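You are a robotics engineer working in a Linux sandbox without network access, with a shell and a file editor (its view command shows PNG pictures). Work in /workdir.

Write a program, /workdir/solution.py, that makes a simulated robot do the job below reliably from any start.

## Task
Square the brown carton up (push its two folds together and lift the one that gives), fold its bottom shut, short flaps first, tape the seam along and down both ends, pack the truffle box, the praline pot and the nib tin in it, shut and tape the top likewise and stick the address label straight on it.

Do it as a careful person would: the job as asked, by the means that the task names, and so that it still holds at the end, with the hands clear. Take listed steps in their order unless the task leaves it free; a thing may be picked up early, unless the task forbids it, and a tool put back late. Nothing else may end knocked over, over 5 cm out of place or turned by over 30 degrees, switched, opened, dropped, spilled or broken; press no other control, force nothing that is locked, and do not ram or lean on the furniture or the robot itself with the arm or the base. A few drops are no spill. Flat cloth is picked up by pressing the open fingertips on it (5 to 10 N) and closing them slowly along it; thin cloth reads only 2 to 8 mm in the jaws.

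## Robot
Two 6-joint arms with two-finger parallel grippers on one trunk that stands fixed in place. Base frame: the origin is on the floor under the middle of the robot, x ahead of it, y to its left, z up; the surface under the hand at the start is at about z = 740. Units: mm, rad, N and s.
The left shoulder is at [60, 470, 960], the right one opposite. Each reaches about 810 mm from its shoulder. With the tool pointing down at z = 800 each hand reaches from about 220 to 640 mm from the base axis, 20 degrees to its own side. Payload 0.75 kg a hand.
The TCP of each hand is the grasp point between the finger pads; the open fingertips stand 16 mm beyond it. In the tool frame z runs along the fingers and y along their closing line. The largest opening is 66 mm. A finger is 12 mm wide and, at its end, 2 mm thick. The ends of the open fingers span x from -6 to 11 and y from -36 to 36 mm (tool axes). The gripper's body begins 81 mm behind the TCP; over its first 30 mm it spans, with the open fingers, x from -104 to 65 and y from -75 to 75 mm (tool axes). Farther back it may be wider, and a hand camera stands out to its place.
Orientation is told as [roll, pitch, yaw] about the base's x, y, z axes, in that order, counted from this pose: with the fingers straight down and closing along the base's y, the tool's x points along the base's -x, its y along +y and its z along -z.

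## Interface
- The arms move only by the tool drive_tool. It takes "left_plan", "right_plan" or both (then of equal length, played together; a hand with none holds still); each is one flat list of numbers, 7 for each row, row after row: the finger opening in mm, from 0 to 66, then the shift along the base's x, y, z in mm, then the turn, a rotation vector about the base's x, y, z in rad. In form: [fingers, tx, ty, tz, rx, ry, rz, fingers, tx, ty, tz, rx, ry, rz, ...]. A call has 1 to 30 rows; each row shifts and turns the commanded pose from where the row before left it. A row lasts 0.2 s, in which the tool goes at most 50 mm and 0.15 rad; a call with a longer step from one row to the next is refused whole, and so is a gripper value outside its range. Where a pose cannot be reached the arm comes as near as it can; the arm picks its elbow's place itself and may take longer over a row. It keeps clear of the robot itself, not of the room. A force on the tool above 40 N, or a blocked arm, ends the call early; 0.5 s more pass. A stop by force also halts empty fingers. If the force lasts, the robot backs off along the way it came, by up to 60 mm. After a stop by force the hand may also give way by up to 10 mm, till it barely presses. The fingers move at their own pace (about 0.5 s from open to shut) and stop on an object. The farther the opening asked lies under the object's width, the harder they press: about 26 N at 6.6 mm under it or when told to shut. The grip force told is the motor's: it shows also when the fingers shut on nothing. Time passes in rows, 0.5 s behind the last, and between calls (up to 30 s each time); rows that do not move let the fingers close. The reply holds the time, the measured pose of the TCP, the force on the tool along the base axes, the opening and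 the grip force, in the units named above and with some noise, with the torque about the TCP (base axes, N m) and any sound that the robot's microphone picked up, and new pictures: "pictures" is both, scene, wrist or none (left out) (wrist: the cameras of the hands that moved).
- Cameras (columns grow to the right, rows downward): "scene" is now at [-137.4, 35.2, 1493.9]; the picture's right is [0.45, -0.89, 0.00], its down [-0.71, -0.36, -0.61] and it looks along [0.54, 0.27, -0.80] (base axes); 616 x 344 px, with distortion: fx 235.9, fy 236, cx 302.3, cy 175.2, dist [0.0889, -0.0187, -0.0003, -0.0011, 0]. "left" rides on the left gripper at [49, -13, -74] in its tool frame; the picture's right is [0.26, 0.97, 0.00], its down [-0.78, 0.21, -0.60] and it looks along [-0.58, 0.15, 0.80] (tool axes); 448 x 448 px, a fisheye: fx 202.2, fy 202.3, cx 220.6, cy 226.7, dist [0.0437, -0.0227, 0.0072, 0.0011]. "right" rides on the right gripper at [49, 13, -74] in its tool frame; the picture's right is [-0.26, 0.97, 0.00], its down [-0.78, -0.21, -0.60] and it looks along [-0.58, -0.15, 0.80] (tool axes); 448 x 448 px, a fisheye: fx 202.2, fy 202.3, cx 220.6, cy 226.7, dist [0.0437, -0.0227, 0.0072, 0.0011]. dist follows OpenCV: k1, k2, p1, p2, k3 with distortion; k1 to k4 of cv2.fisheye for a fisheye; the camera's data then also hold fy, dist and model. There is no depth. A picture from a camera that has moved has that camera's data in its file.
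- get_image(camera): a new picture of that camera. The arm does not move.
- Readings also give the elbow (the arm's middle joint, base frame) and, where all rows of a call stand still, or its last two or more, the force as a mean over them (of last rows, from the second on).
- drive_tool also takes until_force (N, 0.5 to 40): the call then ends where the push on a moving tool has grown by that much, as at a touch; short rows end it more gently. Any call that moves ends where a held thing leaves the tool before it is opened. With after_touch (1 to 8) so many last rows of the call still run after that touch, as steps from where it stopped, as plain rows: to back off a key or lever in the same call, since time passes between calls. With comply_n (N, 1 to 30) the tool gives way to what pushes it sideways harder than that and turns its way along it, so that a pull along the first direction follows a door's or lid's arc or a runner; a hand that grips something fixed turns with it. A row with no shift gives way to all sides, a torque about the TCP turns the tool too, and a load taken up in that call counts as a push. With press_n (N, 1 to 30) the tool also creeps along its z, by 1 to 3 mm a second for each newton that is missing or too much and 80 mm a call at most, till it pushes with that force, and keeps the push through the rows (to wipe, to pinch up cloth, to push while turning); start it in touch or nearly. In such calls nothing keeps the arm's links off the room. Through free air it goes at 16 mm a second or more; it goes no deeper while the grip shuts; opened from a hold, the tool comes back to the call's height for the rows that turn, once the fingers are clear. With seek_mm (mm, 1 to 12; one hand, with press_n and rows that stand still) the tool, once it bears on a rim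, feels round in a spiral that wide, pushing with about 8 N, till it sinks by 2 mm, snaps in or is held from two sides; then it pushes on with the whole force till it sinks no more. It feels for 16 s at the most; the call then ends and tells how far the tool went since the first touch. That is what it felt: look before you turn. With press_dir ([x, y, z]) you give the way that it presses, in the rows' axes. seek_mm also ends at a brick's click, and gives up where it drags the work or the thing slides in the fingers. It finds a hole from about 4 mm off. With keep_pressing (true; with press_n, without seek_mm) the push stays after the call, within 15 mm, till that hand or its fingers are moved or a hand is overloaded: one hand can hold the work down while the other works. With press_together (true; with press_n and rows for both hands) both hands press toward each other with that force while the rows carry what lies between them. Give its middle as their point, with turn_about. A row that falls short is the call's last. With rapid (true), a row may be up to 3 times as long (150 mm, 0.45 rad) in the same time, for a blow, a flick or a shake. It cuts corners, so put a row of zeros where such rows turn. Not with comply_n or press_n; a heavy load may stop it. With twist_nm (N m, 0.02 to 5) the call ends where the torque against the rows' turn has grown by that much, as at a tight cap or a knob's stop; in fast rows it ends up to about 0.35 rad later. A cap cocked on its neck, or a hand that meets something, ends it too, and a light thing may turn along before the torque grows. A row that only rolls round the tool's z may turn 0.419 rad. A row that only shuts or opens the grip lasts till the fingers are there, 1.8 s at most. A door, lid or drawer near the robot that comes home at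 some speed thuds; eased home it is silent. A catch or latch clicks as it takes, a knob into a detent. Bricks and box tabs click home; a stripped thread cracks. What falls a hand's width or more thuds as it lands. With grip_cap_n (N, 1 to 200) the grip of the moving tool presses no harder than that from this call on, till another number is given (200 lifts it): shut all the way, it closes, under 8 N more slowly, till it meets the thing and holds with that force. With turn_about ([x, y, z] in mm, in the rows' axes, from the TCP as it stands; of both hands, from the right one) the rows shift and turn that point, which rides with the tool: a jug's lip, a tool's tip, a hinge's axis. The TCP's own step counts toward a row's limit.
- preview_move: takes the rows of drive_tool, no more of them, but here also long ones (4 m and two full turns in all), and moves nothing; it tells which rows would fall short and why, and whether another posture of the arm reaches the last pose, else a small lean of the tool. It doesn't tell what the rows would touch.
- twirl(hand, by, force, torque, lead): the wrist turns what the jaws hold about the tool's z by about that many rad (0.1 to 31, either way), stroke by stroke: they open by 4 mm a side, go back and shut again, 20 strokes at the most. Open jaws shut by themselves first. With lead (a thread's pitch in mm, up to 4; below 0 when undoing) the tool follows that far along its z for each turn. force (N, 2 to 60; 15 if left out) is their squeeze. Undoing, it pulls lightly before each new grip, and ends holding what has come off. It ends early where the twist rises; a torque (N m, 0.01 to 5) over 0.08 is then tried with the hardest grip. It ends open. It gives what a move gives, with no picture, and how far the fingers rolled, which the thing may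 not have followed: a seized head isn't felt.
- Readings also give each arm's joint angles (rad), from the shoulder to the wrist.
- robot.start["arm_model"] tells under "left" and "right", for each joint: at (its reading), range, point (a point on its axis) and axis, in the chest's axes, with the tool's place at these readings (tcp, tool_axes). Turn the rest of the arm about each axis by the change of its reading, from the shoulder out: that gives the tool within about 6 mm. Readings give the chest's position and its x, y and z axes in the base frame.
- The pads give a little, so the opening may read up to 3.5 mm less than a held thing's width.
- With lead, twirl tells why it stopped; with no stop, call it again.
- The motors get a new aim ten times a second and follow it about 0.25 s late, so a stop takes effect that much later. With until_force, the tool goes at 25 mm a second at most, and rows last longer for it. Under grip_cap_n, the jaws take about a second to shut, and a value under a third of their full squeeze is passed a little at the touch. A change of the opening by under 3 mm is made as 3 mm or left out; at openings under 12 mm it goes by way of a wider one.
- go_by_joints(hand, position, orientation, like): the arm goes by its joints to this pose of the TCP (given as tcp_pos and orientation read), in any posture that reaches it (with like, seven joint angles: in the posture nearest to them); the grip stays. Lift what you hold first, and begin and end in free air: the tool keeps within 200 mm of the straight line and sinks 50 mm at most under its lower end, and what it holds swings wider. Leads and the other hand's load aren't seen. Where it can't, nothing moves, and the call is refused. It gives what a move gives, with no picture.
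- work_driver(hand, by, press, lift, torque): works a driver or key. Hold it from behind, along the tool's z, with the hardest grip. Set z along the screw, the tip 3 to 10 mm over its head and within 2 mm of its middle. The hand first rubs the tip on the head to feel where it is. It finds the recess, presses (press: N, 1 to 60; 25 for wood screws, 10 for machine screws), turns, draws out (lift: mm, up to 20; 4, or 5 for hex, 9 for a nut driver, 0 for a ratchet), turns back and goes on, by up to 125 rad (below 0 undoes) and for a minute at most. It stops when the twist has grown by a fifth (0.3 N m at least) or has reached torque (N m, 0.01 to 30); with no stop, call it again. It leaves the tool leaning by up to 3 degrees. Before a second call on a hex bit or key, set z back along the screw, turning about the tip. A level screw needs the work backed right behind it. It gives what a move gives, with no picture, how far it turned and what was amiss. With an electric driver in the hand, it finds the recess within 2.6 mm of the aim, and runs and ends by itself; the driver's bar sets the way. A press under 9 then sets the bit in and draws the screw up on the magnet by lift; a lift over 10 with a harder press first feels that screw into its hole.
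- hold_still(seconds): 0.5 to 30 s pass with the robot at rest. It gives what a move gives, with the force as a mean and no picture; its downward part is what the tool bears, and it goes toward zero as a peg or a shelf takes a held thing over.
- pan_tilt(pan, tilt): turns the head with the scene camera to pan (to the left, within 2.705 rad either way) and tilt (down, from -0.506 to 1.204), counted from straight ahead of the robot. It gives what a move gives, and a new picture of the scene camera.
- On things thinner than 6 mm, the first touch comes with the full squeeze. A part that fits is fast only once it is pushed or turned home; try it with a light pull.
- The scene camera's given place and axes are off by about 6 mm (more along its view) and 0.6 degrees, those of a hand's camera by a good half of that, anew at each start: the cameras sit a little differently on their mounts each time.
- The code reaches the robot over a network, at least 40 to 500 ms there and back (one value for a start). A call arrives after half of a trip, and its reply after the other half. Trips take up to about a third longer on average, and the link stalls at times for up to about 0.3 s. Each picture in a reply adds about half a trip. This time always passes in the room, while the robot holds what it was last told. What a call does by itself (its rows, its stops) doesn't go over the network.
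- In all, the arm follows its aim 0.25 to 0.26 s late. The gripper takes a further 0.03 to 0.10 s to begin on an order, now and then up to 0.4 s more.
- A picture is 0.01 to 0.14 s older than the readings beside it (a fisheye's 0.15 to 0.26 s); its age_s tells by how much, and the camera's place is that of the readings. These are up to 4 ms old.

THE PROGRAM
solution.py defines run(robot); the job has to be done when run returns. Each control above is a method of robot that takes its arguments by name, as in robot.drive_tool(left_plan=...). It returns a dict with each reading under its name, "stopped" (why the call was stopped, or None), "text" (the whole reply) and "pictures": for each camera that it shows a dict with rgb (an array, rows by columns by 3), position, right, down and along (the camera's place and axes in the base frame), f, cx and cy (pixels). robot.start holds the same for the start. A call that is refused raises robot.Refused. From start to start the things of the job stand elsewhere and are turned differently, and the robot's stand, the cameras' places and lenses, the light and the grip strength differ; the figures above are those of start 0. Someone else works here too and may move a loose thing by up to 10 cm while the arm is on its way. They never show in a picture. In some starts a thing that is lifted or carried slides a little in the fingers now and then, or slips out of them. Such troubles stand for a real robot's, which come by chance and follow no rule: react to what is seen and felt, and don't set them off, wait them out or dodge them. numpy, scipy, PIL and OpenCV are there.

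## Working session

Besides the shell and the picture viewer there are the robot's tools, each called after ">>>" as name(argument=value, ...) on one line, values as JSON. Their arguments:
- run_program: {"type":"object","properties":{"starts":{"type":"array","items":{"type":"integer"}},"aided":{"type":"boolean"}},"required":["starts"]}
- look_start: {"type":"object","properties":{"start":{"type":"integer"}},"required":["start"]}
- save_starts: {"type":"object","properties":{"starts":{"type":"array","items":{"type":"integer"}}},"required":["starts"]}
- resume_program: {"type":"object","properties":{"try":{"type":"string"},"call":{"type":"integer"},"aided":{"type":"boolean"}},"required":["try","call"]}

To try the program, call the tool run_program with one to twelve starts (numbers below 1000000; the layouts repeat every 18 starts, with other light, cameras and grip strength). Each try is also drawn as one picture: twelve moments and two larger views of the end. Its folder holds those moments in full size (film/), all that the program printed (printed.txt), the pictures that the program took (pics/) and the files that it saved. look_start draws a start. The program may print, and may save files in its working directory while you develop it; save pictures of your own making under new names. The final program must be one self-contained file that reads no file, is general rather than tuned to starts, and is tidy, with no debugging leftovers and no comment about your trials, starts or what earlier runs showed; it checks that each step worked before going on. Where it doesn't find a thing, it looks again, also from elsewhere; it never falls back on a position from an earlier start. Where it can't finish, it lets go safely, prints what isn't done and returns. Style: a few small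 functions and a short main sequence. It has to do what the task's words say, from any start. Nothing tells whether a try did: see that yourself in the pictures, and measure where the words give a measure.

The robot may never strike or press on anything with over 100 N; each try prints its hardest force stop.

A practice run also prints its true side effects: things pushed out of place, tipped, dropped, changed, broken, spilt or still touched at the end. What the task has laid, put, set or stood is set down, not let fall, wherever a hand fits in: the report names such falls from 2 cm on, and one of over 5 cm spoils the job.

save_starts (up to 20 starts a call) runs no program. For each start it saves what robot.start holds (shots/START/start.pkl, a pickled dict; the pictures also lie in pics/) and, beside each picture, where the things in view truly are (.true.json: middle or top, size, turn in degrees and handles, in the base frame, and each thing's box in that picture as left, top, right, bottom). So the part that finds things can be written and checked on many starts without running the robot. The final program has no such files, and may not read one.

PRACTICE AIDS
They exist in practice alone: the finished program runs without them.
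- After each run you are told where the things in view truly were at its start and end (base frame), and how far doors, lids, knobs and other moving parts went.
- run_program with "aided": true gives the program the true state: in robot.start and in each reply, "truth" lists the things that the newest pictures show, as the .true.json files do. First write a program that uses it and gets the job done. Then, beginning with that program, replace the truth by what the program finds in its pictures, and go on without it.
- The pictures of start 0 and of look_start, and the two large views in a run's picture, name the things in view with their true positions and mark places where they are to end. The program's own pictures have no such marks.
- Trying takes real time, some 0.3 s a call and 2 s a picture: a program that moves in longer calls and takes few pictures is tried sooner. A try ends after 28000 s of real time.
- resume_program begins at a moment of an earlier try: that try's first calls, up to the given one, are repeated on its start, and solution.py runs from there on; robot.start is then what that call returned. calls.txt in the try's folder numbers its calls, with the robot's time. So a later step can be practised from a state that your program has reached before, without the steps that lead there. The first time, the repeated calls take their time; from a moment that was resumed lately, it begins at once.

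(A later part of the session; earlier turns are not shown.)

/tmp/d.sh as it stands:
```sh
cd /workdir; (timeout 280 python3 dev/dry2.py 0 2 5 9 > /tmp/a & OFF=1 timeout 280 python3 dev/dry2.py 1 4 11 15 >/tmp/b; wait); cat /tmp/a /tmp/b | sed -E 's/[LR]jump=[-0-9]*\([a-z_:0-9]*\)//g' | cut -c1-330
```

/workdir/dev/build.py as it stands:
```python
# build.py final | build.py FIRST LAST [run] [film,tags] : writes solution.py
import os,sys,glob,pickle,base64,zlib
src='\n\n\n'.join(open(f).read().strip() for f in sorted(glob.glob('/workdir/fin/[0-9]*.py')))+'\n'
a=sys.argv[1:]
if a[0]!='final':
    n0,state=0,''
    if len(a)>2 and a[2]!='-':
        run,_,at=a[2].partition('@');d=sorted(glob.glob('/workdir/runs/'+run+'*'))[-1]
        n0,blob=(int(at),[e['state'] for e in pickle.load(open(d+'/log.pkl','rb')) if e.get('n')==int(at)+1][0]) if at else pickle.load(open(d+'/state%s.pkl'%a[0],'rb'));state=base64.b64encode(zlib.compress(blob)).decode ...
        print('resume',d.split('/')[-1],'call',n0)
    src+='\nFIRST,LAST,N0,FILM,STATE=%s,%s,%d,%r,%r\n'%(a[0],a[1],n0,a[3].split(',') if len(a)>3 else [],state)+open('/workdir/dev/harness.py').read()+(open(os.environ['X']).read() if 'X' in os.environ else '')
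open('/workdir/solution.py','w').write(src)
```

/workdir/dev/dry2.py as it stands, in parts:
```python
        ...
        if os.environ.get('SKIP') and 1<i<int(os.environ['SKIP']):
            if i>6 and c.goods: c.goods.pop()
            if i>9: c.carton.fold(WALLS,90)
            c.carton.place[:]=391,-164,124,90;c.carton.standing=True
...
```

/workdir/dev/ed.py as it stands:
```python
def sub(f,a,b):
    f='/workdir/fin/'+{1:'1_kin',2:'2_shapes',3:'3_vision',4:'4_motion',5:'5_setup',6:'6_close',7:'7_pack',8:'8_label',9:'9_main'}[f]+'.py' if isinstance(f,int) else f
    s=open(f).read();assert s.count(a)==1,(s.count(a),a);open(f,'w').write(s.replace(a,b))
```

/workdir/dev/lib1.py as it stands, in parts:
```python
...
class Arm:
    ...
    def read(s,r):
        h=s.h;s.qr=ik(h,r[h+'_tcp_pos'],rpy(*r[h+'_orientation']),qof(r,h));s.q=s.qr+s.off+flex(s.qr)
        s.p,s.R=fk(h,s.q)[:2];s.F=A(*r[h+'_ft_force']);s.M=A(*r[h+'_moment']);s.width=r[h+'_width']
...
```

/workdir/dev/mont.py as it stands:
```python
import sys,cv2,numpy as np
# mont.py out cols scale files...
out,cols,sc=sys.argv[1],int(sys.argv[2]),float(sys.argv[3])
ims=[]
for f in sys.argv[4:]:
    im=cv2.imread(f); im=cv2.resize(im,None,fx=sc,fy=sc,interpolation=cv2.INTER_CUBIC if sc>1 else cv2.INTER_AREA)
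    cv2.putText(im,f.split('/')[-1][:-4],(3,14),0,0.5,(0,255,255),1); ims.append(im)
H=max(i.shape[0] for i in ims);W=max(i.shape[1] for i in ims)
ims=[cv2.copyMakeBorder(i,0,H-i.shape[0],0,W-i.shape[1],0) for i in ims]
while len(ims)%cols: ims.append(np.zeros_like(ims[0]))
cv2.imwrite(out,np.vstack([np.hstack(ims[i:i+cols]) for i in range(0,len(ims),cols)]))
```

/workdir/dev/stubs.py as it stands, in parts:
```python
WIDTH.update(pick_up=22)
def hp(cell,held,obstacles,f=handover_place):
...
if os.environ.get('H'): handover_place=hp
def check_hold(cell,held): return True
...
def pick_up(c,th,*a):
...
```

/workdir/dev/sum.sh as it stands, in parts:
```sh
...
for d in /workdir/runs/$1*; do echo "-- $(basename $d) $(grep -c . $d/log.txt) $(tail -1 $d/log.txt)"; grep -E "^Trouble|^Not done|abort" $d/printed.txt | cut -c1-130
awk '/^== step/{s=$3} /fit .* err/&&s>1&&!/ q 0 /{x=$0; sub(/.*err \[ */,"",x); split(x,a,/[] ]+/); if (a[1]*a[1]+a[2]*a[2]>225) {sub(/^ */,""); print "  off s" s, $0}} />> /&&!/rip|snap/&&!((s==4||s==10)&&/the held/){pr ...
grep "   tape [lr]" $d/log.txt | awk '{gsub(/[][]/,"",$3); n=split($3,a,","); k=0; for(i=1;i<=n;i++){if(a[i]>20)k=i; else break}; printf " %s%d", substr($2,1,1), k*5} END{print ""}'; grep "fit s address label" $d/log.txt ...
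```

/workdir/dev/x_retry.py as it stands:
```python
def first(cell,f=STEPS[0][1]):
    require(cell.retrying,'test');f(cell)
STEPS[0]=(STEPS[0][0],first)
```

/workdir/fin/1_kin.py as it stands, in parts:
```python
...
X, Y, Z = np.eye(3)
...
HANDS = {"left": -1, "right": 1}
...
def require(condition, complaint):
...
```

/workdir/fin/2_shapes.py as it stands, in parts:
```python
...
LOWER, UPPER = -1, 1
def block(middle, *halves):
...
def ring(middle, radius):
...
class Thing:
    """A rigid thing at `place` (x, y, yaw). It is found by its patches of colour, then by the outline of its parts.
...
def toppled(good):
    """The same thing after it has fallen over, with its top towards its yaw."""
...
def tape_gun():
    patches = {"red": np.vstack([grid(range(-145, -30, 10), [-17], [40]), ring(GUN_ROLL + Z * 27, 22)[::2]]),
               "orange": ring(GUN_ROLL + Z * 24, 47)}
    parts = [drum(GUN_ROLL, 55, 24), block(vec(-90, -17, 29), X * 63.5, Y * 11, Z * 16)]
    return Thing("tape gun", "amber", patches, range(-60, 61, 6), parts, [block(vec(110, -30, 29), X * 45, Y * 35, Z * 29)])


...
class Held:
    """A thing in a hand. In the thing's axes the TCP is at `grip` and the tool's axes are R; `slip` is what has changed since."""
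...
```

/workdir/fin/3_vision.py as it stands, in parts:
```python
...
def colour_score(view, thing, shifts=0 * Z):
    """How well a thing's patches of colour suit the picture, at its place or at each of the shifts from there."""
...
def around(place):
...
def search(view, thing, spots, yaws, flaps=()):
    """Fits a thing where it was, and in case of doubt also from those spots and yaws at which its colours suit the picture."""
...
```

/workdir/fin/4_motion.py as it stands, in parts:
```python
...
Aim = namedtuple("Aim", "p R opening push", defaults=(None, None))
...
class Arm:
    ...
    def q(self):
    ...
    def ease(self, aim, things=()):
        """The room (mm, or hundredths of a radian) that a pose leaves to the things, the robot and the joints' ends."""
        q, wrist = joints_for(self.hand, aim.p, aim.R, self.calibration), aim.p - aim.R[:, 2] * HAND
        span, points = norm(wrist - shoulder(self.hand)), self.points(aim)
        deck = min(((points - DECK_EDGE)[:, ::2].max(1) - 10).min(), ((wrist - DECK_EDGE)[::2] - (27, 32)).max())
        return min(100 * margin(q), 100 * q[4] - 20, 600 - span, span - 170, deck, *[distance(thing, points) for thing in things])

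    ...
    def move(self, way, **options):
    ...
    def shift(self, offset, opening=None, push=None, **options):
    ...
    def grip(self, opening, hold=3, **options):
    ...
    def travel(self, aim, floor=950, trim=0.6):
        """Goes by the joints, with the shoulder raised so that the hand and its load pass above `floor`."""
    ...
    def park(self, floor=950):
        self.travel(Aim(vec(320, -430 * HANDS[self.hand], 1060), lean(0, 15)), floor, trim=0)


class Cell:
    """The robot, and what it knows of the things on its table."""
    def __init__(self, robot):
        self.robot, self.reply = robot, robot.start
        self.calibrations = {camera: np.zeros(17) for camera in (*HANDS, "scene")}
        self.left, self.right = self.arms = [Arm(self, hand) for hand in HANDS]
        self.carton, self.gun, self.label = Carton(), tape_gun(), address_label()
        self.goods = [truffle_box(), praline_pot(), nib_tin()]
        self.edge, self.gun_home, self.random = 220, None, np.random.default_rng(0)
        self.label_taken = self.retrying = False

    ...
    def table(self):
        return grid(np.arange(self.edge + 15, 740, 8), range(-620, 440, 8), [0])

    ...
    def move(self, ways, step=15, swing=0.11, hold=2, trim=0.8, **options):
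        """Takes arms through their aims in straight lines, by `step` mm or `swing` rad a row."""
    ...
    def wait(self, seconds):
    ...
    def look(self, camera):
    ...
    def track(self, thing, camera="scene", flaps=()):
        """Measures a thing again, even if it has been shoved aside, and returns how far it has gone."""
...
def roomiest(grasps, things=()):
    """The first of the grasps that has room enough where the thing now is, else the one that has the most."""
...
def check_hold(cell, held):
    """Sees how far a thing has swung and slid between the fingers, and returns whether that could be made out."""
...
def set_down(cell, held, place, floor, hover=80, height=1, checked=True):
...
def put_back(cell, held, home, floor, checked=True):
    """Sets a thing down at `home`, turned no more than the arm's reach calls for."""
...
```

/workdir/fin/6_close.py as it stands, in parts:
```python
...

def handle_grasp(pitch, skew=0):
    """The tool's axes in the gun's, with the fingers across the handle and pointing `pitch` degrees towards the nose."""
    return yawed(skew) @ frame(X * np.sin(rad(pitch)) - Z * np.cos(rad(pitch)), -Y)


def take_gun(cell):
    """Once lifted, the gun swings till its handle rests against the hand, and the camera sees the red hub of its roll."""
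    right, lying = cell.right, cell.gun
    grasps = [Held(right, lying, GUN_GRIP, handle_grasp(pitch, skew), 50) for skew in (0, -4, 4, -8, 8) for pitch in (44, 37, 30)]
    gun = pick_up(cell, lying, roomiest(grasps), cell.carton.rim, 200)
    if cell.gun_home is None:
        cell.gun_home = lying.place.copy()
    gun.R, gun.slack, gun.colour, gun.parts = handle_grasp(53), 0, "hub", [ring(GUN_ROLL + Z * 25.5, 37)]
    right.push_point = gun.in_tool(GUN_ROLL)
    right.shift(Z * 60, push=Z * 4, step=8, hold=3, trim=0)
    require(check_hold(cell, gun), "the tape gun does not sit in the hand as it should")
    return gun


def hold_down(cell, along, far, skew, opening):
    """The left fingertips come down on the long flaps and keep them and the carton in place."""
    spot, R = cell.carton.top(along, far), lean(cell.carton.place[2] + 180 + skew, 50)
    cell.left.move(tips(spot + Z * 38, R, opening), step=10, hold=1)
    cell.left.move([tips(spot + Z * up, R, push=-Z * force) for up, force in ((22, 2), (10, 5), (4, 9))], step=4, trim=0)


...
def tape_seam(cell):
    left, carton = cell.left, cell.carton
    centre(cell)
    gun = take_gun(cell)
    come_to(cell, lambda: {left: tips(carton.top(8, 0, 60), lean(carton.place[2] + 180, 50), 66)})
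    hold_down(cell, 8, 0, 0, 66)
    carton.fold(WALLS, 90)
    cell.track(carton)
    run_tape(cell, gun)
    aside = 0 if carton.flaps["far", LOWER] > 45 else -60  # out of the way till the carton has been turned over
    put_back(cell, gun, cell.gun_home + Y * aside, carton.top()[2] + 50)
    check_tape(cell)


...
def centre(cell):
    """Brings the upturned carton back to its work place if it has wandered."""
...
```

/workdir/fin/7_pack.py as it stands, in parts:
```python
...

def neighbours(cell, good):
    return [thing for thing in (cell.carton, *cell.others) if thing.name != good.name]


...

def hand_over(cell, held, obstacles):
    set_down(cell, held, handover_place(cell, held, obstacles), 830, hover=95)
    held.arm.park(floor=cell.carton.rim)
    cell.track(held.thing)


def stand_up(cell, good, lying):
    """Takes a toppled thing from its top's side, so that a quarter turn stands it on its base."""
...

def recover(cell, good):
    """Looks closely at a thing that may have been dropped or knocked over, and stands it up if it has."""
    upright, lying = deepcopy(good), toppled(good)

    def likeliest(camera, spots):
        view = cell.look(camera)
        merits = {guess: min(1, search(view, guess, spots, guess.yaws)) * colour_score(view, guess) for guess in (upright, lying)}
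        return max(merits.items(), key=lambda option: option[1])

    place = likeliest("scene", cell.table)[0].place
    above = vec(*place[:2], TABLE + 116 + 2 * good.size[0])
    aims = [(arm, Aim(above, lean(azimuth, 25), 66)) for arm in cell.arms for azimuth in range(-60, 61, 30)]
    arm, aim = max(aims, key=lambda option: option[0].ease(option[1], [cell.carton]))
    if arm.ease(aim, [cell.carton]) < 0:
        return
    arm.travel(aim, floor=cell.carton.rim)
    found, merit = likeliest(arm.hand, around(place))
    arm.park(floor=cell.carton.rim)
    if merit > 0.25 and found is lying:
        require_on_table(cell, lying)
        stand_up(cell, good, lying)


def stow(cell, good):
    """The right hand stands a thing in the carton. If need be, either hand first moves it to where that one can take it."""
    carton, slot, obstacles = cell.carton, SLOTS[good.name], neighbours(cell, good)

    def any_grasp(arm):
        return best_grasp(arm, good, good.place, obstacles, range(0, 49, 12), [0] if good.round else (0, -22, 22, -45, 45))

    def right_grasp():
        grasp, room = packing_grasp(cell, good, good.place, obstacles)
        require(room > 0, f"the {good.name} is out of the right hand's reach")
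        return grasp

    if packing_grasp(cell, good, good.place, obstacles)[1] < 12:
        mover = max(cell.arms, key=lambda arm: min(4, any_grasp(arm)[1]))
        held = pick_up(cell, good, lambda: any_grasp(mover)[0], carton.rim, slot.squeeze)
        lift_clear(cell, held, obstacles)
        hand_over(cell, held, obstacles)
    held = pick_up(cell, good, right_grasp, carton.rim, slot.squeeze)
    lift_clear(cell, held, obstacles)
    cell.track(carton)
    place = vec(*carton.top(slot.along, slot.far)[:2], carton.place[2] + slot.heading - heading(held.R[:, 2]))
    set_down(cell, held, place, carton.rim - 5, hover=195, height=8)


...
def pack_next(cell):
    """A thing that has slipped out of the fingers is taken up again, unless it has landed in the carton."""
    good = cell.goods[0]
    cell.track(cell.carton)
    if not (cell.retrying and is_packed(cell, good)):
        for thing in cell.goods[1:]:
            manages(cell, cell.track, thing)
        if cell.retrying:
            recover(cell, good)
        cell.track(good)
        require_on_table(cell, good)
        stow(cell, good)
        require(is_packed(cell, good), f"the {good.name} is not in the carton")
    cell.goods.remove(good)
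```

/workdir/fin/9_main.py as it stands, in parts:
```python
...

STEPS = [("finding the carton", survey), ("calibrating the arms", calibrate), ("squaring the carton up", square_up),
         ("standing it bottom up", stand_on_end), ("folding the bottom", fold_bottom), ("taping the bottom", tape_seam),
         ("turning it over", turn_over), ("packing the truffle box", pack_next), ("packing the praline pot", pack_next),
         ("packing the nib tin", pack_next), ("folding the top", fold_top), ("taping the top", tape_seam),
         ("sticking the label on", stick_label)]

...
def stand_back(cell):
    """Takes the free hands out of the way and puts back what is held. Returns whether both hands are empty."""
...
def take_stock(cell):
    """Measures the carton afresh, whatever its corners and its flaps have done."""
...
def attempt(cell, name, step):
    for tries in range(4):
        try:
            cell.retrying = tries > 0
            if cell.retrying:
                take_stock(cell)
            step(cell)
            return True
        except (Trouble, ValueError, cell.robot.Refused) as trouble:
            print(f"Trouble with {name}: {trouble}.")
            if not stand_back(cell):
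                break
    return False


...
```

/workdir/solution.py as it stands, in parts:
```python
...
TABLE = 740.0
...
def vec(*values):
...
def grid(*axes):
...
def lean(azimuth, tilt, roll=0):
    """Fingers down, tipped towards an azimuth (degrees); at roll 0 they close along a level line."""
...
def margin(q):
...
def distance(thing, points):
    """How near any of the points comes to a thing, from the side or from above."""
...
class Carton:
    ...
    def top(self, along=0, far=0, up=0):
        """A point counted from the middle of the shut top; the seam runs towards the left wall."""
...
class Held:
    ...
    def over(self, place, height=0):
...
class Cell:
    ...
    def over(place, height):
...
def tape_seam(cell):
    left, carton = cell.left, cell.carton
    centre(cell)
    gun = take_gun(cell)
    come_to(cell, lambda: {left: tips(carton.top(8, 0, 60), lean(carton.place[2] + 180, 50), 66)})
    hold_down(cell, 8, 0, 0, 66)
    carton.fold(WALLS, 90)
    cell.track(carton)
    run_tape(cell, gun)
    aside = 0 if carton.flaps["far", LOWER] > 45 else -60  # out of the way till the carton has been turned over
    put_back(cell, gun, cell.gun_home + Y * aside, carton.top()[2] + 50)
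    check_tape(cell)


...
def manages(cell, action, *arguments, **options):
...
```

```bash
cd /workdir; cat fin/5_setup.py | sed -n 75,195p; grep -n "checked" fin/*.py
```

```text
        right.travel(on(carton.place, 50), floor=880)
        if cell.track(carton) > 8:
            continue
        right.move(on(carton.place, 6), step=12)
        right.move(on(carton.place, 0, 12), step=2, trim=0)
        strokes = np.linspace(carton.place, target, 3 + 2 * round(abs(target - carton.place)[2] / 7))
        strokes[1::2, :2] -= 20 * (len(strokes) > 3)
        right.move([on(place, 0, 12) for place in strokes[1:]], step=8, swing=0.04, trim=0)
        right.move([on(target, 2), on(target, 60)], step=10)
        carton.place[:3] = target[:3]
        right.park()
    raise Trouble("the flat carton does not slide into place")


def square_up(cell):
    """The left fingers stop the one fold while the right ones push and lift the other."""
    left, right, carton = cell.left, cell.right, cell.carton
    if carton.place[3] > 87:
        return
    if carton.place[3] < 8:
        drag_into_place(cell)
    fold, yaw, opened = left_fold(carton.place), carton.place[2], carton.place[3] - 2
    along = level(yaw)

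    def stop(gap, height, tilt=2, force=0):
        tilts = np.arange(np.clip(opened - 44, tilt, 50), 51, 2)
        aims = [tips(fold + along * gap + Z * height, lean(yaw + 180, more), 66, -Z * force) for more in tilts]
        return max(aims, key=lambda aim: min(0, left.ease(aim)))

    def lift(corner, bite, height):
        return tips(right_fold(fold, yaw, max(corner, opened)) + along * bite + Z * height, lean(yaw, 26), 66)

    left.travel(stop(15, 90), floor=880)
    right.travel(lift(0, -12, 80), floor=880)
    require(cell.track(carton) < 6, "the carton has moved")
    cell.both(stop(14, 12), lift(0, -12, 14), step=12)
    cell.both(stop(13, 2), lift(0, -12, 4), step=4)
    left.move(stop(13, -4, force=12), step=2, trim=0)
    right.move(lift(0, 26, 4), step=5, trim=0)
    right.move([lift(corner, 30 - corner / 5, -3) for corner in (8, 16, 25, 42)], step=6, trim=0)
    for share, corner, tilt in ((0, 44, 2), (0.3, 52, 7), (0.55, 60, 14), (0.75, 75, 32), (0.95, 90, 45), (1, 102, 50)):
        shift = share * (fold[1] + 115)
        cell.both(stop(8 - shift, 1.5, tilt), lift(corner, 18 - corner / 7 - shift, -2), step=6, trim=0)
    right.shift(0 * Z, push=-Z * 4, trim=0)  # keeps the carton's base from sliding away once the stop is gone
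    left.move([stop(gap - shift, height, tilt) for gap, height, tilt in ((35, 15, 48), (70, 100, 35), (70, 190, 40))], trim=0)
    carton.place[:], carton.spread[3] = (*(fold - along * (shift + 95))[:2], yaw, 101), 10
    cell.track(carton)
    require(carton.place[3] > 88, "the carton has not opened")
    overbend(cell)


def overbend(cell):
    """Presses the opened carton on to its creases' end, so that it springs back to just square."""
    left, right, carton = cell.left, cell.right, cell.carton
    fold, yaw, opened = left_fold(carton.place), *carton.place[2:]

    def on_roof(corner, gap, force=0):
        return tips(right_fold(fold, yaw, corner) + level(yaw) * 185 + Z * gap, lean(-78, 50), 66, -Z * force)

    def on_fold(corner, bite=4, height=0):
        return tips(right_fold(fold, yaw, corner) + level(yaw) * bite + Z * height, lean(yaw, 26), 66, NO_PUSH)

    left.move(on_roof(opened, 35))
    left.move(on_roof(opened, 16), step=6)
    left.move(on_roof(opened, 7, 3), step=3, trim=0)
    corners = (108, 116, 124, 130, 135)
    cell.both([on_roof(corner, 7, 4) for corner in corners], [on_fold(corner, 0) for corner in corners], step=6, trim=0)
    cell.wait(8)
    left.move(on_roof(130, 50), step=10, trim=0)
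    left.park()
    right.move([on_fold(corner, 4, 5) for corner in (128, 115, 100, 85, 75)] + [on_fold(75, -40, 45)], step=8, trim=0)
    carton.place[:] = *(fold - level(yaw) * 110)[:2], yaw, 90
    cell.track(carton)
    require(87 < carton.place[3] < 98, "the carton has not stayed square")


WORK_PLACE = vec(391, -161, 127.5, 90)  # only close to here can both hands reach all over the upturned carton


def stand_on_end(cell):
    """Pinches the long wall that lies on top and stands the carton bottom up; if it has swung round, sets it right."""
    right, carton = cell.right, cell.carton

    def at(back, height, pitch):
        pivot, out, _ = carton.flap("near", 0, LOWER)
        return Aim(pivot + out * back + Z * height, turn(np.cross(out, Z) * rad(pitch)) @ frame(-out, -Z))

    def over(place, height):
        far = level(place[2] - 90)
        return Aim(vec(*place[:2], TABLE + 177 + height) + far * 77, frame(-Z, -far))

    if not carton.standing:
        square_up(cell)
        come_to(cell, lambda: {right: at(100, 110, 30)._replace(opening=60)})
        right.move(at(104, 24, 14), step=20)
        right.move([at(50, 14, 5), at(5, 0, 0)], step=10)
        way = [at(5, 80, 15), at(-25, 130, 50), over(WORK_PLACE, 40)]
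    elif abs(carton.place[2] - WORK_PLACE[2]) > 10:
        come_to(cell, lambda: {right: over(carton.place, 98)._replace(opening=44)})
        right.move(over(carton.place, 0), step=10)
        way = [over(carton.place, 20), over(WORK_PLACE, 20)]
    else:
        return
    right.grip(0)
    require(1 < right.width < 8, "the carton's wall is not between the fingers")
    right.holding = carton
    right.move(way, swing=0.08, trim=0)
    right.move(over(WORK_PLACE, 15), step=10)
    right.move(over(WORK_PLACE, 0), step=4, trim=0)
    right.holding = None
    carton.place[:], carton.standing = WORK_PLACE, True
    right.grip(40)
    right.park(floor=carton.rim)
    cell.track(carton)


fin/4_motion.py:248:def set_down(cell, held, place, floor, hover=80, height=1, checked=True):
fin/4_motion.py:251:    if checked:
fin/4_motion.py:262:def put_back(cell, held, home, floor, checked=True):
fin/4_motion.py:265:    set_down(cell, held, max(places, key=lambda place: min(10, held.ease(place, (), (0, 40, 80)))), floor, checked=checked)
fin/9_main.py:23:                manages(cell, put_back, cell, arm.holding, arm.holding.thing.place, cell.carton.rim + above, checked=False)
```

```bash
cd /workdir; python3 - <<'E'
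exec(open('dev/ed.py').read())
sub(4,'''return min(100 * margin(q), 100 * q[4] - 20, 600 - span, span - 170, deck, *[distance(thing, points) for thing in things])''',
'''joints = min(100 * margin(q) * np.sin(q[4]), 100 * q[4] - 20, 600 - span, span - 170)
        return min(joints, deck, *[distance(thing, points) for thing in things])''')
sub(4,'range(-620, 440, 8)','range(-800, 440, 8)')
sub(4,'''def set_down(cell, held, place, floor, hover=80, height=1, checked=True):
    arm = held.arm
    arm.travel(held.over(place, hover), floor)
    if checked:
        check_hold(cell, held)
''','''def set_down(cell, held, wanted, floor, hover=80, height=1, leeway=0):
    """The thing may be turned by up to `leeway` degrees from the wanted place if the arm's reach calls for it."""
    arm, places = held.arm, wanted + grid([0], [0], sorted(range(-leeway, leeway + 1, 5), key=abs))

    def handiest():
        return max(places, key=lambda place: min(15, held.ease(place, (), (0, hover / 2, hover))))

    arm.travel(held.over(handiest(), hover), floor)
    check_hold(cell, held)
    place = handiest()
    arm.travel(held.over(place, hover), floor=TABLE)
''')
s=open('fin/4_motion.py').read();s=s[:s.index('\n\n\ndef put_back')]+'\n';open('fin/4_motion.py','w').write(s)
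sub(9,"manages(cell, put_back, cell, arm.holding, arm.holding.thing.place, cell.carton.rim + above, checked=False)","manages(cell, set_down, cell, arm.holding, arm.holding.thing.place, cell.carton.rim + above, leeway=20)")
sub(6,"put_back(cell, gun, cell.gun_home + Y * aside, carton.top()[2] + 50)","set_down(cell, gun, cell.gun_home + Y * aside, carton.top()[2] + 50, leeway=20)")
E
cat > dev/x_look.py <<'E'

def run(robot):
    c=Cell(robot)
    r=robot.get_image(camera='scene')
    t=[t for t in r['truth'] if 'gun' in t['name']];print(t)
    p=vec(*t[0]['centre'][:2],TABLE)
    for az,h,back in ((0,260,0),(-40,175,0),(20,120,70)):
        c.right.travel(Aim(p+Z*h-X*back,lean(az,25),66),floor=850);c.wait(.5);robot.get_image(camera='right')
    robot.get_image(camera='scene')
E
python3 dev/build.py final; cat dev/x_look.py >> solution.py; python3 -m py_compile solution.py && echo ok
```

```text
ok
```

>>> resume_program(try="093_start115", call=264, aided=true)

```text
start 115: the program crashed; ended at 587 s after 1 calls; force stops 0; side effects: none; picture: runs/096_start115/film.png
truly, at the start (base frame, mm): brown carton middle [462.0, -105.0, 742.0], turned -96.0 degrees; truffle box middle [474.0, 111.0, 757.0], turned -94.0 degrees; brown carton inside top [421.0, -101.0, 818.0], turned -96.0 degrees; praline pot middle [470.0, 268.0, 773.0], turned -172.0 degrees; nib tin middle [387.0, 317.0, 776.0], turned 5.0 degrees; address label middle [638.0, 195.0, 815.0], turned -106.0 degrees; brown carton left bottom flap middle [384.0, -61.0, 748.0], turned to 0.0 degrees (shut 90.0, open 0.0); brown carton front bottom flap middle [377.0, -96.0, 742.0], turned to 0.0 degrees (shut 90.0, open 0.0); brown carton back bottom flap middle [360.0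, -245.0, 751.0], turned to 0.0 degrees (shut 90.0, open 0.0); brown carton left wall middle [466.0, -70.0, 748.0], turned to 2.0 degrees (shut 90.0, open 0.0); label feeder middle [663.0, 188.0, 777.0], turned -106.0 degrees; brown carton back wall middle [446.0, -254.0, 751.0], turned to 178.0 degrees (shut 90.0, open 0.0); brown carton left top flap middle [548.0, -80.0, 748.0], turned to 0.0 degrees (shut 90.0, open 0.0); brown carton front top flap middle [548.0, -115.0, 742.0], turned to 0.0 degrees (shut 90.0, open 0.0)
truly, at the end (base frame, mm): brown carton middle [332.0, -203.0, 864.0], turned -52.0 degrees; truffle box middle [474.0, 111.0, 757.0], turned -94.0 degrees; brown carton inside top [392.0, -155.0, 906.0], turned -52.0 degrees; praline pot middle [470.0, 268.0, 773.0], turned -172.0 degrees; nib tin middle [387.0, 317.0, 776.0], turned 5.0 degrees; address label middle [638.0, 195.0, 815.0], turned -106.0 degrees; brown carton right bottom flap middle [441.0, -214.0, 908.0], turned to 89.9 degrees (shut 90.0, open 0.0); brown carton front bottom flap middle [362.0, -179.0, 912.0], turned to 90.2 degrees (shut 90.0, open 0.0); brown carton right wall middle [463.0, -245.0, 864.0], turned to 87.5 degrees (shut 90.0, open 0.0); brown carton back bottom flap middle [426.0, -136.0, 912.0], turned to 90.2 degrees (shut 90.0, open 0.0); brown carton right top flap middle [463.0, -245.0, 782.0], turned to -0.0 degrees (shut 90.0, open 0.0); brown carton left bottom flap middle [347.0, -101.0, 908.0], turned to 89.9 degrees (shut 90.0, open 0.0); brown carton front top flap middle [332.0, -203.0, 778.0], turned to 0.7 degrees (shut 90.0, open 0.0); brown carton back wall middle [456.0, -112.0, 864.0], turned to 92.5 degrees (shut 90.0, open 0.0); brown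 carton left wall middle [324.0, -70.0, 864.0], turned to 87.5 degrees (shut 90.0, open 0.0); brown carton back top flap middle [456.0, -112.0, 778.0], turned to -0.1 degrees (shut 90.0, open 0.0)
truly, parts that move: brown carton left bottom flap turns from 90 (shut) to 0 (open) degrees: 0 at the start, 0 to 148.7 on the way, 89.9 at the end; brown carton front bottom flap turns from 90 (shut) to 0 (open) degrees: 0 at the start, 0 to 90.3 on the way, 90.2 at the end; brown carton back bottom flap turns from 90 (shut) to 0 (open) degrees: 0 at the start, 0 to 90.3 on the way, 90.2 at the end; brown carton left wall turns from 90 (shut) to 0 (open) degrees: 2 at the start, 2 to 135 on the way, 87.5 at the end; brown carton back wall turns from 90 (shut) to 0 (open) degrees: 178 at the start, 45 to 178 on the way, 92.5 at the end; brown carton left top flap turns from 90 (shut) to 0 (open) degrees: 0 at the start, 0 to 0 on the way, 0 at the end; brown carton front top flap turns from 90 (shut) to 0 (open) degrees: 0 at the start, -0.5 to 2.1 on the way, 0.7 at the end; brown carton back top flap turns from 90 (shut) to 0 (open) degrees: 0 at the start, -1.3 to 1.3 on the way, -0.1 at the end
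[]
Traceback (most recent call last):
  File "solution.py", line 1625, in run
    p=vec(*t[0]['centre'][:2],TABLE)
           ~^^^
IndexError: list index out of range
```

```bash
cd /workdir; cat > dev/x_look.py <<'E'

def run(robot):
    c=Cell(robot)
    p=vec(500,-750,TABLE)
    for az,h,back in ((0,260,0),(-40,175,0),(20,120,70)):
        c.right.travel(Aim(p+Z*h-X*back,lean(az,25),66),floor=850);c.wait(.5);r=robot.get_image(camera='right')
        print([t for t in r['truth'] if 'gun' in t['name']][:1])
    c.right.travel(Aim(vec(320,-530,1060),lean(0,15)))
    robot.get_image(camera='scene')
E
python3 dev/build.py final; cat dev/x_look.py >> solution.py; python3 -m py_compile solution.py && echo ok
```

```text
ok
```

>>> resume_program(try="093_start115", call=264, aided=true)

```text
start 115: the program ran to its end; ended at 606 s after 11 calls; force stops 0; side effects: none; picture: runs/097_start115/film.png
truly, at the start (base frame, mm): brown carton middle [462.0, -105.0, 742.0], turned -96.0 degrees; truffle box middle [474.0, 111.0, 757.0], turned -94.0 degrees; brown carton inside top [421.0, -101.0, 818.0], turned -96.0 degrees; praline pot middle [470.0, 268.0, 773.0], turned -172.0 degrees; nib tin middle [387.0, 317.0, 776.0], turned 5.0 degrees; address label middle [638.0, 195.0, 815.0], turned -106.0 degrees; brown carton left bottom flap middle [384.0, -61.0, 748.0], turned to 0.0 degrees (shut 90.0, open 0.0); brown carton front bottom flap middle [377.0, -96.0, 742.0], turned to 0.0 degrees (shut 90.0, open 0.0); brown carton back bottom flap middle [360.0, -245.0, 751.0], turned to 0.0 degrees (shut 90.0, open 0.0); brown carton left wall middle [466.0, -70.0, 748.0], turned to 2.0 degrees (shut 90.0, open 0.0); label feeder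 middle [663.0, 188.0, 777.0], turned -106.0 degrees; brown carton back wall middle [446.0, -254.0, 751.0], turned to 178.0 degrees (shut 90.0, open 0.0); brown carton left top flap middle [548.0, -80.0, 748.0], turned to 0.0 degrees (shut 90.0, open 0.0); brown carton front top flap middle [548.0, -115.0, 742.0], turned to 0.0 degrees (shut 90.0, open 0.0)
truly, at the end (base frame, mm): brown carton middle [332.0, -203.0, 864.0], turned -52.0 degrees; truffle box middle [474.0, 111.0, 757.0], turned -94.0 degrees; brown carton inside top [392.0, -155.0, 906.0], turned -52.0 degrees; praline pot middle [470.0, 268.0, 773.0], turned -172.0 degrees; nib tin middle [387.0, 317.0, 776.0], turned 5.0 degrees; address label middle [638.0, 195.0, 815.0], turned -106.0 degrees; brown carton right bottom flap middle [441.0, -214.0, 908.0], turned to 89.9 degrees (shut 90.0, open 0.0); brown carton right wall middle [463.0, -245.0, 864.0], turned to 87.5 degrees (shut 90.0, open 0.0); brown carton front bottom flap middle [362.0, -179.0, 912.0], turned to 90.2 degrees (shut 90.0, open 0.0); brown carton right top flap middle [463.0, -245.0, 782.0], turned to -0.0 degrees (shut 90.0, open 0.0); brown carton back bottom flap middle [426.0, -136.0, 912.0], turned to 90.2 degrees (shut 90.0, open 0.0); brown carton front top flap middle [332.0, -203.0, 778.0], turned to 0.7 degrees (shut 90.0, open 0.0)
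truly, parts that move: brown carton left bottom flap turns from 90 (shut) to 0 (open) degrees: 0 at the start, 0 to 89.9 on the way, 89.9 at the end; brown carton front bottom flap turns from 90 (shut) to 0 (open) degrees: 0 at the start, 0 to 90.2 on the way, 90.2 at the end; brown carton back bottom flap turns from 90 (shut) to 0 (open) degrees: 0 at the start, 0 to 90.2 on the way, 90.2 at the end; brown carton left wall turns from 90 (shut) to 0 (open) degrees: 2 at the start, 2 to 87.5 on the way, 87.5 at the end; brown carton back wall turns from 90 (shut) to 0 (open) degrees: 178 at the start, 92.5 to 178 on the way, 92.5 at the end; brown carton left top flap turns from 90 (shut) to 0 (open) degrees: 0 at the start, 0 to 0 on the way, 0 at the end; brown carton front top flap turns from 90 (shut) to 0 (open) degrees: 0 at the start, 0 to 0.7 on the way, 0.7 at the end; brown carton right wall turns from 90 (shut) to 0 (open) degrees: 87.5 at the start, 87.5 to 87.5 on the way, 87.5 at the end
[{'name': 'red tape gun', 'centre': [582.0, -741.0, 767.0], 'size': [307.0, 125.0, 58.0], 'yaw': 31.0, 'tilt': 176, 'foot_top_z': [727.0, 808.0], 'handles': [[493.0, -774.0, 761.0]]}]
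[{'name': 'red tape gun', 'centre': [582.0, -741.0, 767.0], 'size': [307.0, 125.0, 58.0], 'yaw': 31.0, 'tilt': 176, 'foot_top_z': [727.0, 808.0], 'handles': [[493.0, -774.0, 761.0]]}]
[{'name': 'red tape gun', 'centre': [582.0, -741.0, 767.0], 'size': [307.0, 125.0, 58.0], 'yaw': 31.0, 'tilt': 176, 'foot_top_z': [727.0, 808.0], 'handles': [[493.0, -774.0, 761.0]]}]
```

```bash
cd /workdir; ls runs/097_start115/pics | grep png | tail -5; python3 dev/mont.py /tmp/m.png 3 1.2 $(ls runs/097_start115/pics/*right.png | tail -3)
```

```text
312_right.png
315_right.png
318_right.png
320_scene.png
```

View /tmp/m.png

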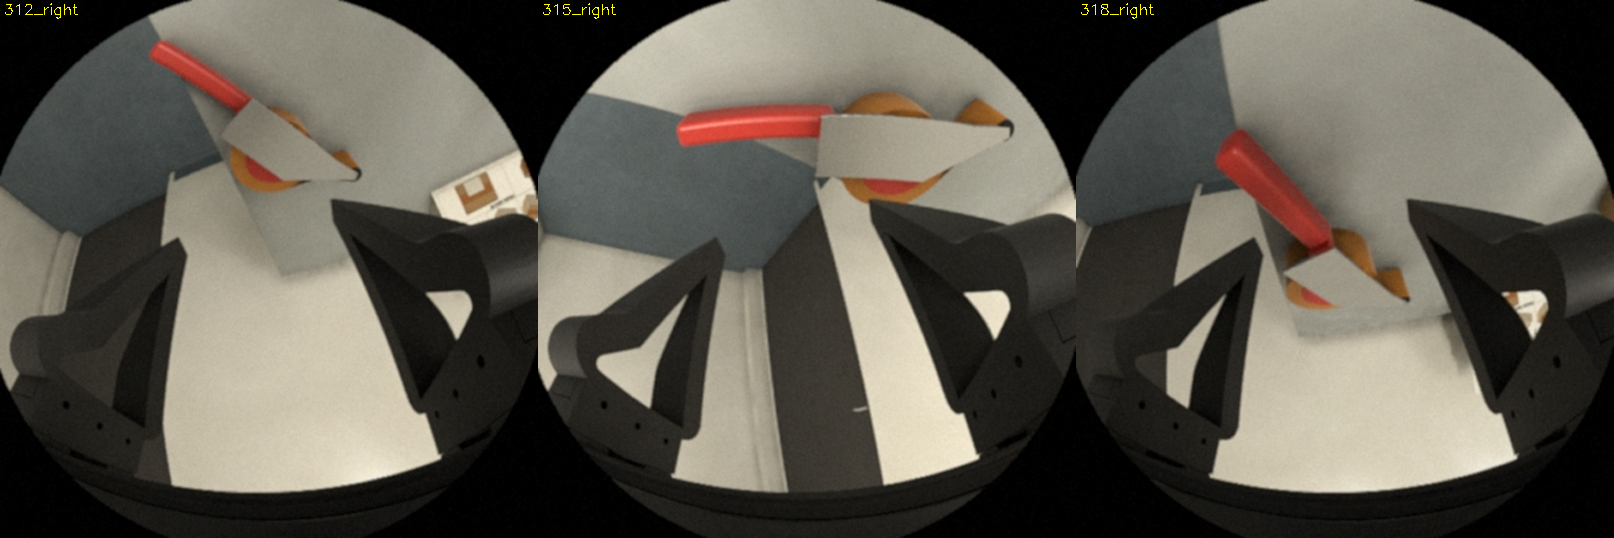

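```bash
cd /workdir; cp -r fin /workdir/dev/fin_093 2>/dev/null; python3 - <<'E'
exec(open('dev/ed.py').read())
sub(2,'''    return Thing("tape gun", "amber", patches, range(-60, 61, 6), parts, [block(vec(110, -30, 29), X * 45, Y * 35, Z * 29)])
''','''    return Thing("tape gun", "amber", patches, range(-180, 180, 6), parts, [block(vec(110, -30, 29), X * 45, Y * 35, Z * 29)])


def upturned_gun():
    """The gun as it lies on its hub, with its steel plate over most of the roll."""
    roll = vec(35, -7.5, 54)
    patches = {"red": grid(range(-145, -30, 10), [17], [33]), "steel": ring(roll, 15), "amber": ring(roll, 47)[15:22]}
    handle, head = block(vec(-90, 17, 21), X * 63.5, Y * 11, Z * 16), block(vec(65, 0, 29), X * 90, Y * 65, Z * 29)
    return Thing("tape gun", "red", patches, range(-180, 180, 6), [handle], [head])
''')
# recovery of dropped things, shared by the goods and the gun
s=open('fin/7_pack.py').read()
a=s.index('def neighbours');b=s.index('def hand_over');s=s[:a]+s[b:]
a=s.index('def recover');b=s.index('def stow');s=s[:a]+s[b:]
s=s.replace('''        if cell.retrying:
            recover(cell, good)
''','''        if cell.retries and has_fallen_over(cell, good, lying := toppled(good)):
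            stand_up(cell, good, lying)
''').replace('cell.retrying','cell.retries')
open('fin/7_pack.py','w').write(s)
open('fin/4_motion.py','a').write('''

def neighbours(cell, thing):
    return [other for other in (cell.carton, *cell.others) if other.name != thing.name]


def require_on_table(cell, thing):
    """Guards against taking a part of something else for the thing."""
    require(min(distance(other, thing.at(Z[None])) for other in neighbours(cell, thing)) > 0, f"the {thing.name} is not on the table")


def has_fallen_over(cell, thing, fallen):
    """Looks for a thing that may have been dropped, from the head and then closely from a hand, and sees how it lies."""
    upright = deepcopy(thing)

    def likeliest(camera, spots):
        view = cell.look(camera)
        merits = {guess: min(1, search(view, guess, spots, guess.yaws)) * colour_score(view, guess) for guess in (upright, fallen)}
        return max(merits.items(), key=lambda option: option[1])

    place = likeliest("scene", cell.table)[0].place
    above = vec(*place[:2], TABLE + 116 + fallen.size[2])
    aims = [(arm, Aim(above, lean(azimuth, 25), 66)) for arm in cell.arms for azimuth in range(-60, 61, 30)]
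    arm, aim = max(aims, key=lambda option: option[0].ease(option[1], [cell.carton]))
    if arm.ease(aim, [cell.carton]) < 0:
        return False
    arm.travel(aim, floor=cell.carton.rim)
    found, merit = likeliest(arm.hand, around(place))
    arm.park(floor=cell.carton.rim)
    if merit < 0.25:
        return False
    require_on_table(cell, found)
    thing.place[:] = upright.place
    return found is fallen
''')
sub(4,'''        self.travel(Aim(vec(320, -430 * HANDS[self.hand], 1060), lean(0, 15)), floor, trim=0)''',
'''        """With each retry the hand waits farther out, so that the cameras see the table afresh."""
        self.travel(Aim(vec(320, -(430 + 50 * self.cell.retries) * HANDS[self.hand], 1060), lean(0, 15)), floor, trim=0)''')
sub(4,'''        self.label_taken = self.retrying = False''','''        self.label_taken, self.retries = False, 0''')
sub(9,'''    for tries in range(4):
        try:
            cell.retrying = tries > 0
            if cell.retrying:
                take_stock(cell)
            step(cell)
            return True
        except (Trouble, ValueError, cell.robot.Refused) as trouble:
            print(f"Trouble with {name}: {trouble}.")
            if not stand_back(cell):
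                break
    return False
''','''    cell.retries = 0
    while True:
        try:
            if cell.retries:
                take_stock(cell)
            step(cell)
            return True
        except (Trouble, ValueError, cell.robot.Refused) as trouble:
            print(f"Trouble with {name}: {trouble}.")
            cell.retries += 1
            if not stand_back(cell) or cell.retries > 3:
                return False
''')
sub(9,'''STEPS = [("finding the carton", survey), ("calibrating the arms", calibrate), ("squaring the carton up", square_up),
         ("standing it bottom up", stand_on_end), ("folding the bottom", fold_bottom), ("taping the bottom", tape_seam),
         ("turning it over", turn_over), ("packing the truffle box", pack_next), ("packing the praline pot", pack_next),
         ("packing the nib tin", pack_next), ("folding the top", fold_top), ("taping the top", tape_seam),
         ("sticking the label on", stick_label)]''','''STEPS = [("finding the carton", survey), ("calibrating the arms", calibrate), ("squaring the carton up", square_up),
         ("standing it bottom up", stand_on_end), ("folding the bottom", fold_bottom), ("taping the bottom", tape_seam),
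         ("laying the tape gun aside", tidy_gun), ("turning the carton over", turn_over), ("packing the truffle box", pack_next),
         ("packing the praline pot", pack_next), ("packing the nib tin", pack_next), ("folding the top", fold_top),
         ("taping the top", tape_seam), ("sticking the label on", stick_label), ("putting the tape gun back", tidy_gun)]''')
sub(6,'''def take_gun(cell):
    """Once lifted, the gun swings till its handle rests against the hand, and the camera sees the red hub of its roll."""
    right, lying = cell.right, cell.gun
''','''def turn_gun_over(cell, upturned):
    """Lifts the gun by its handle's end till it hangs, spins it half round and lets it down nose first."""
    right, gun = cell.right, cell.gun

    def at(ahead, up, roll=180):
        return Aim(gun.at(vec(ahead - 138, -17, 31 + up)), lean(gun.place[2], 20, roll))

    grasps = [Held(right, upturned, vec(-138, 17, 23), lean(0, tilt), 50) for tilt in (20, 5, -10)]
    pick_up(cell, upturned, roomiest(grasps), cell.carton.rim, 200)
    right.holding, gun.place[:] = None, GUN_WORK_PLACE
    right.move(at(190, 300, 0), step=8)
    right.travel(at(190, 300), floor=TABLE)
    right.move([at(80, 265), at(20, 195), at(0, 0)], step=6, trim=0)
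    right.grip(50)
    right.shift(Z * 80)


def take_gun(cell):
    """Once lifted, the gun swings till its handle rests against the hand, and the camera sees the red hub of its roll."""
    right, lying = cell.right, cell.gun
    if cell.retries and has_fallen_over(cell, lying, upturned := upturned_gun()):
        turn_gun_over(cell, upturned)
''')
sub(6,'''def handle_grasp(pitch''','''GUN_WORK_PLACE = vec(500, -540, 25)  # within easy reach, and clear of the hand that turns the carton over


def handle_grasp(pitch''')
sub(6,'''def hold_down(cell, along''','''def gun_place(cell):
    """The gun goes back to where it was found once the top is shut."""
    return cell.gun_home if cell.carton.flaps["far", LOWER] > 45 else GUN_WORK_PLACE


def lay_gun_down(cell, gun):
    set_down(cell, gun, gun_place(cell), cell.carton.top()[2] + 50, leeway=20)


def tidy_gun(cell):
    """Sees that the gun lies where it belongs, and fetches it if it has fallen elsewhere."""
    if not cell.retries:
        cell.track(cell.gun)
    if cell.retries or (abs(cell.gun.place - gun_place(cell)) > 27).any():
        lay_gun_down(cell, take_gun(cell))
        cell.right.park()


def hold_down(cell, along''')
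sub(6,'''    left, carton = cell.left, cell.carton
    centre(cell)
    gun = take_gun(cell)''','''    left, carton = cell.left, cell.carton
    if cell.retries and manages(cell, check_tape, cell):
        return
    centre(cell)
    gun = take_gun(cell)''')
sub(6,'''    aside = 0 if carton.flaps["far", LOWER] > 45 else -60  # out of the way till the carton has been turned over
    set_down(cell, gun, cell.gun_home + Y * aside, carton.top()[2] + 50, leeway=20)
''','''    lay_gun_down(cell, gun)
''')
E
grep -n "retrying\|recover\|put_back" fin/*.py dev/harness.py dev/dry2.py dev/stubs.py dev/smoke.py dev/redo.py dev/x_*.py | cut -c1-160; cat dev/smoke.py; cat dev/redo.py | head -30
```

```text
dev/x_retry.py:2:    require(cell.retrying,'test');f(cell)
# runs solution.py against a stub that returns the start's pictures: catches harness errors
import runpy,pickle,os,sys,numpy as np
os.chdir('/tmp');S=runpy.run_path('/workdir/solution.py');G=S['run'].__globals__
class F:
    Refused=ZeroDivisionError;start=pickle.load(open('/workdir/shots/0/start.pkl','rb'))
    def __getattr__(s,n): return lambda **k:dict(s.start,stopped=None,text='',pictures={c:dict(p) for c,p in s.start['pictures'].items()})
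S['run'](F())
if os.path.exists('log.txt'): print(''.join(open('log.txt').readlines()[-4:])[-500:])
# redo.py run step : dry-runs one step from a saved state (with that start's calibration), prints the tightest margins
import sys;RUN,STEP=sys.argv[1].split(','),int(sys.argv[2]);sys.argv[1:]=[]
exec(open('/workdir/dev/dry2.py').read().split('for k in [int(x)')[0])
for run in RUN:
  for dp in eval(os.environ.get('DP','[(0,0,0)]')):
    f=Fake();f.start=dict(START);c=Cell(f);N=[0,0];W={};out=[]
    d=pickle.loads(pickle.load(open(glob.glob('/workdir/runs/'+run)[0]+'/state%d.pkl'%STEP,'rb'))[1]);T={t.name:t for t in(c.carton,*c.others)};c.calibrations=d['cal'];c.__dict__.update(d['cell'])
    for n,v in zip(d['names'],d['things']): T[n].__dict__.update(v)
    c.goods=[g for g in c.goods if g.name in d['names']]
    for a,v in zip(c.arms,d['arms']): a.__dict__.update(v);setq(c,a,a.aim)
    c.carton.place[:3]+=dp;p0=c.carton.place[:3].round();step=STEPS[STEP][1]
    try: step(c)
    except Exception: out.append(traceback.format_exc()[-300:])
    print(run[4:],p0,*out,*['%s=%.0f(%s)'%(n,v,t) for n,(v,t) in W.items() if v<float(os.environ.get('M',8)) and 'jump' not in n])
```

```bash
cd /workdir; sed -i 's/if i>6 and c.goods/if i>7 and c.goods/; s/if i>9: c.carton.fold/if i>10: c.carton.fold/' dev/dry2.py; sed -i 's/s==4||s==10/s==4||s==11/' dev/sum.sh; sed -i 's/cell.retrying/cell.retries/' dev/x_retry.py
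grep -h "fit s tape gun" runs/09[01]*/log.txt runs/087*/log.txt | awk '{print $6,$8}' | tr '\n' ' '; echo; time sh /tmp/d.sh
```

```text
[0,0,0] 0 [486,-483,1] 88 [0,0,0] 0 [455,-513,10] 97 [0,0,0] 0 [508,-509,10] 97 [0,0,0] 0 [513,-466,9] 90 [0,0,0] 0 [508,-462,9] 95 [0,0,0] 0 [618,-474,-1] 90 [0,0,0] 0 [501,-446,17] 89 [0,0,0] 0 [549,-437,8] 92 [0,0,0] 0 [565,-437,17] 86 [0,0,0] 0 [622,-458,-7] 89 [0,0,0] 0 [443,-517,-10] 92 [0,0,0] 0 [453,-519,10] 97 [0,0,0] 0 [502,-473,10] 97 [0,0,0] 0 [555,-440,17] 89 [0,0,0] 0 [617,-473,-1] 91 [0,0,0] 0 [499,-446,17] 90 [0,0,0] 0 [556,-436,8] 93 [0,0,0] 0 [489,-488,24] 98 [0,0,0] 0 [446,-513,-10] 91 [0,0,0] 0 [455,-520,9] 98 
0   Rq5=7(set_down:263)  Lq5=7(fold_short_flaps:28)  skew (5, 90) 
2   Rq5=7(set_down:263)  Lq5=7(fold_short_flaps:28)  skew (5, 90) 
5   Rq5=7(set_down:263)  Lq5=7(fold_short_flaps:28)  skew (-25, 90) 
9   Rq5=7(set_down:263)  Lq5=7(fold_short_flaps:28)  skew (30, 90) 
1   Rq5=6(set_down:263)  Lq5=4(fold_short_flaps:28)  skew (10, 90) 
4   Rq5=-1(set_down:263)  Lq5=4(fold_short_flaps:28)  skew (-45, -90) Lcarton=4(take_label:36) 
11    Lq5=7(fold_short_flaps:28)  skew (10, 90) 
15   Llabel=6(pick_up:227) Rq5=5(set_down:263)  Lq5=7(fold_short_flaps:28)  skew (10, 90) 
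real	0m26.336s
user	0m50.268s
sys	0m0.174s
```

```bash
cd /workdir; python3 dev/build.py 0 7 - turn_gun_over && python3 dev/smoke.py 2>&1 | tail -5 | cut -c1-200
```

```text
215 travel<park R[284,-84,1080] e[-36,546,20] F[0,2,0] w66.0 
216 manages<stand_back L[297,175,1094] e[0,0,0] F[1,0,0] w66.0 
217 travel<park L[297,175,1094] e[-23,-455,34] F[1,0,0] w66.0 
== end call 217 cpu 73
```

>>> run_program(starts=[115], aided=true)

```text
start 115: the program ran to its end; ended at 682 s after 303 calls; force stops 0; side effects: none; picture: runs/098_start115/film.png
truly, at the start (base frame, mm): brown carton middle [462.0, -105.0, 742.0], turned -96.0 degrees; truffle box middle [474.0, 111.0, 757.0], turned -94.0 degrees; brown carton inside top [421.0, -101.0, 818.0], turned -96.0 degrees; praline pot middle [470.0, 268.0, 773.0], turned -172.0 degrees; nib tin middle [387.0, 317.0, 776.0], turned 5.0 degrees; address label middle [638.0, 195.0, 815.0], turned -106.0 degrees; brown carton left bottom flap middle [384.0, -61.0, 748.0], turned to 0.0 degrees (shut 90.0, open 0.0); brown carton front bottom flap middle [377.0, -96.0, 742.0], turned to 0.0 degrees (shut 90.0, open 0.0); brown carton back bottom flap middle [360.0, -245.0, 751.0], turned to 0.0 degrees (shut 90.0, open 0.0); brown carton left wall middle [466.0, -70.0, 748.0], turned to 2.0 degrees (shut 90.0, open 0.0); label feeder middle [663.0, 188.0, 777.0], turned -106.0 degrees; brown carton back wall middle [446.0, -254.0, 751.0], turned to 178.0 degrees (shut 90.0, open 0.0); brown carton left top flap middle [548.0, -80.0, 748.0], turned to 0.0 degrees (shut 90.0, open 0.0); brown carton front top flap middle [548.0, -115.0, 742.0], turned to 0.0 degrees (shut 90.0, open 0.0)
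truly, at the end (base frame, mm): brown carton middle [459.0, -122.0, 790.0], turned -56.0 degrees; truffle box middle [474.0, 111.0, 757.0], turned -94.0 degrees; praline pot middle [470.0, 268.0, 773.0], turned -172.0 degrees; nib tin middle [387.0, 317.0, 776.0], turned 5.0 degrees; address label middle [638.0, 195.0, 815.0], turned -106.0 degrees; brown carton back top flap middle [335.0, -210.0, 876.0], turned to 1.0 degrees (shut 90.0, open 0.0); brown carton right top flap middle [459.0, -259.0, 872.0], turned to 0.0 degrees (shut 90.0, open 0.0); brown carton right wall middle [458.0, -259.0, 790.0], turned to 87.9 degrees (shut 90.0, open 0.0); brown carton back wall middle [334.0, -211.0, 790.0], turned to 92.1 degrees (shut 90.0, open 0.0); red tape gun middle [502.0, -539.0, 769.0], turned 24.0 degrees; brown carton front top flap middle [459.0, -122.0, 876.0], turned to 1.1 degrees (shut 90.0, open 0.0); brown carton right bottom flap middle [436.0, -228.0, 746.0], turned to 89.9 degrees (shut 90.0, open 0.0); brown carton left top flap middle [335.0, -73.0, 872.0], turned to -0.0 degrees (shut 90.0, open 0.0); brown carton back bottom flap middle [366.0, -190.0, 742.0], turned to 90.2 degrees (shut 90.0, open 0.0)
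truly, parts that move: brown carton left bottom flap turns from 90 (shut) to 0 (open) degrees: 0 at the start, 0 to 147 on the way, 89.9 at the end; brown carton front bottom flap turns from 90 (shut) to 0 (open) degrees: 0 at the start, -0.3 to 90.3 on the way, 90.2 at the end; brown carton back bottom flap turns from 90 (shut) to 0 (open) degrees: 0 at the start, -1 to 90.3 on the way, 90.2 at the end; brown carton left wall turns from 90 (shut) to 0 (open) degrees: 2 at the start, 2 to 135 on the way, 87.9 at the end; brown carton back wall turns from 90 (shut) to 0 (open) degrees: 178 at the start, 45 to 178 on the way, 92.1 at the end; brown carton left top flap turns from 90 (shut) to 0 (open) degrees: 0 at the start, 0 to 0 on the way, -0 at the end; brown carton front top flap turns from 90 (shut) to 0 (open) degrees: 0 at the start, 0 to 4.2 on the way, 1.1 at the end; brown carton back top flap turns from 90 (shut) to 0 (open) degrees: 0 at the start, -0.7 to 1.1 on the way, 1 at the end
```

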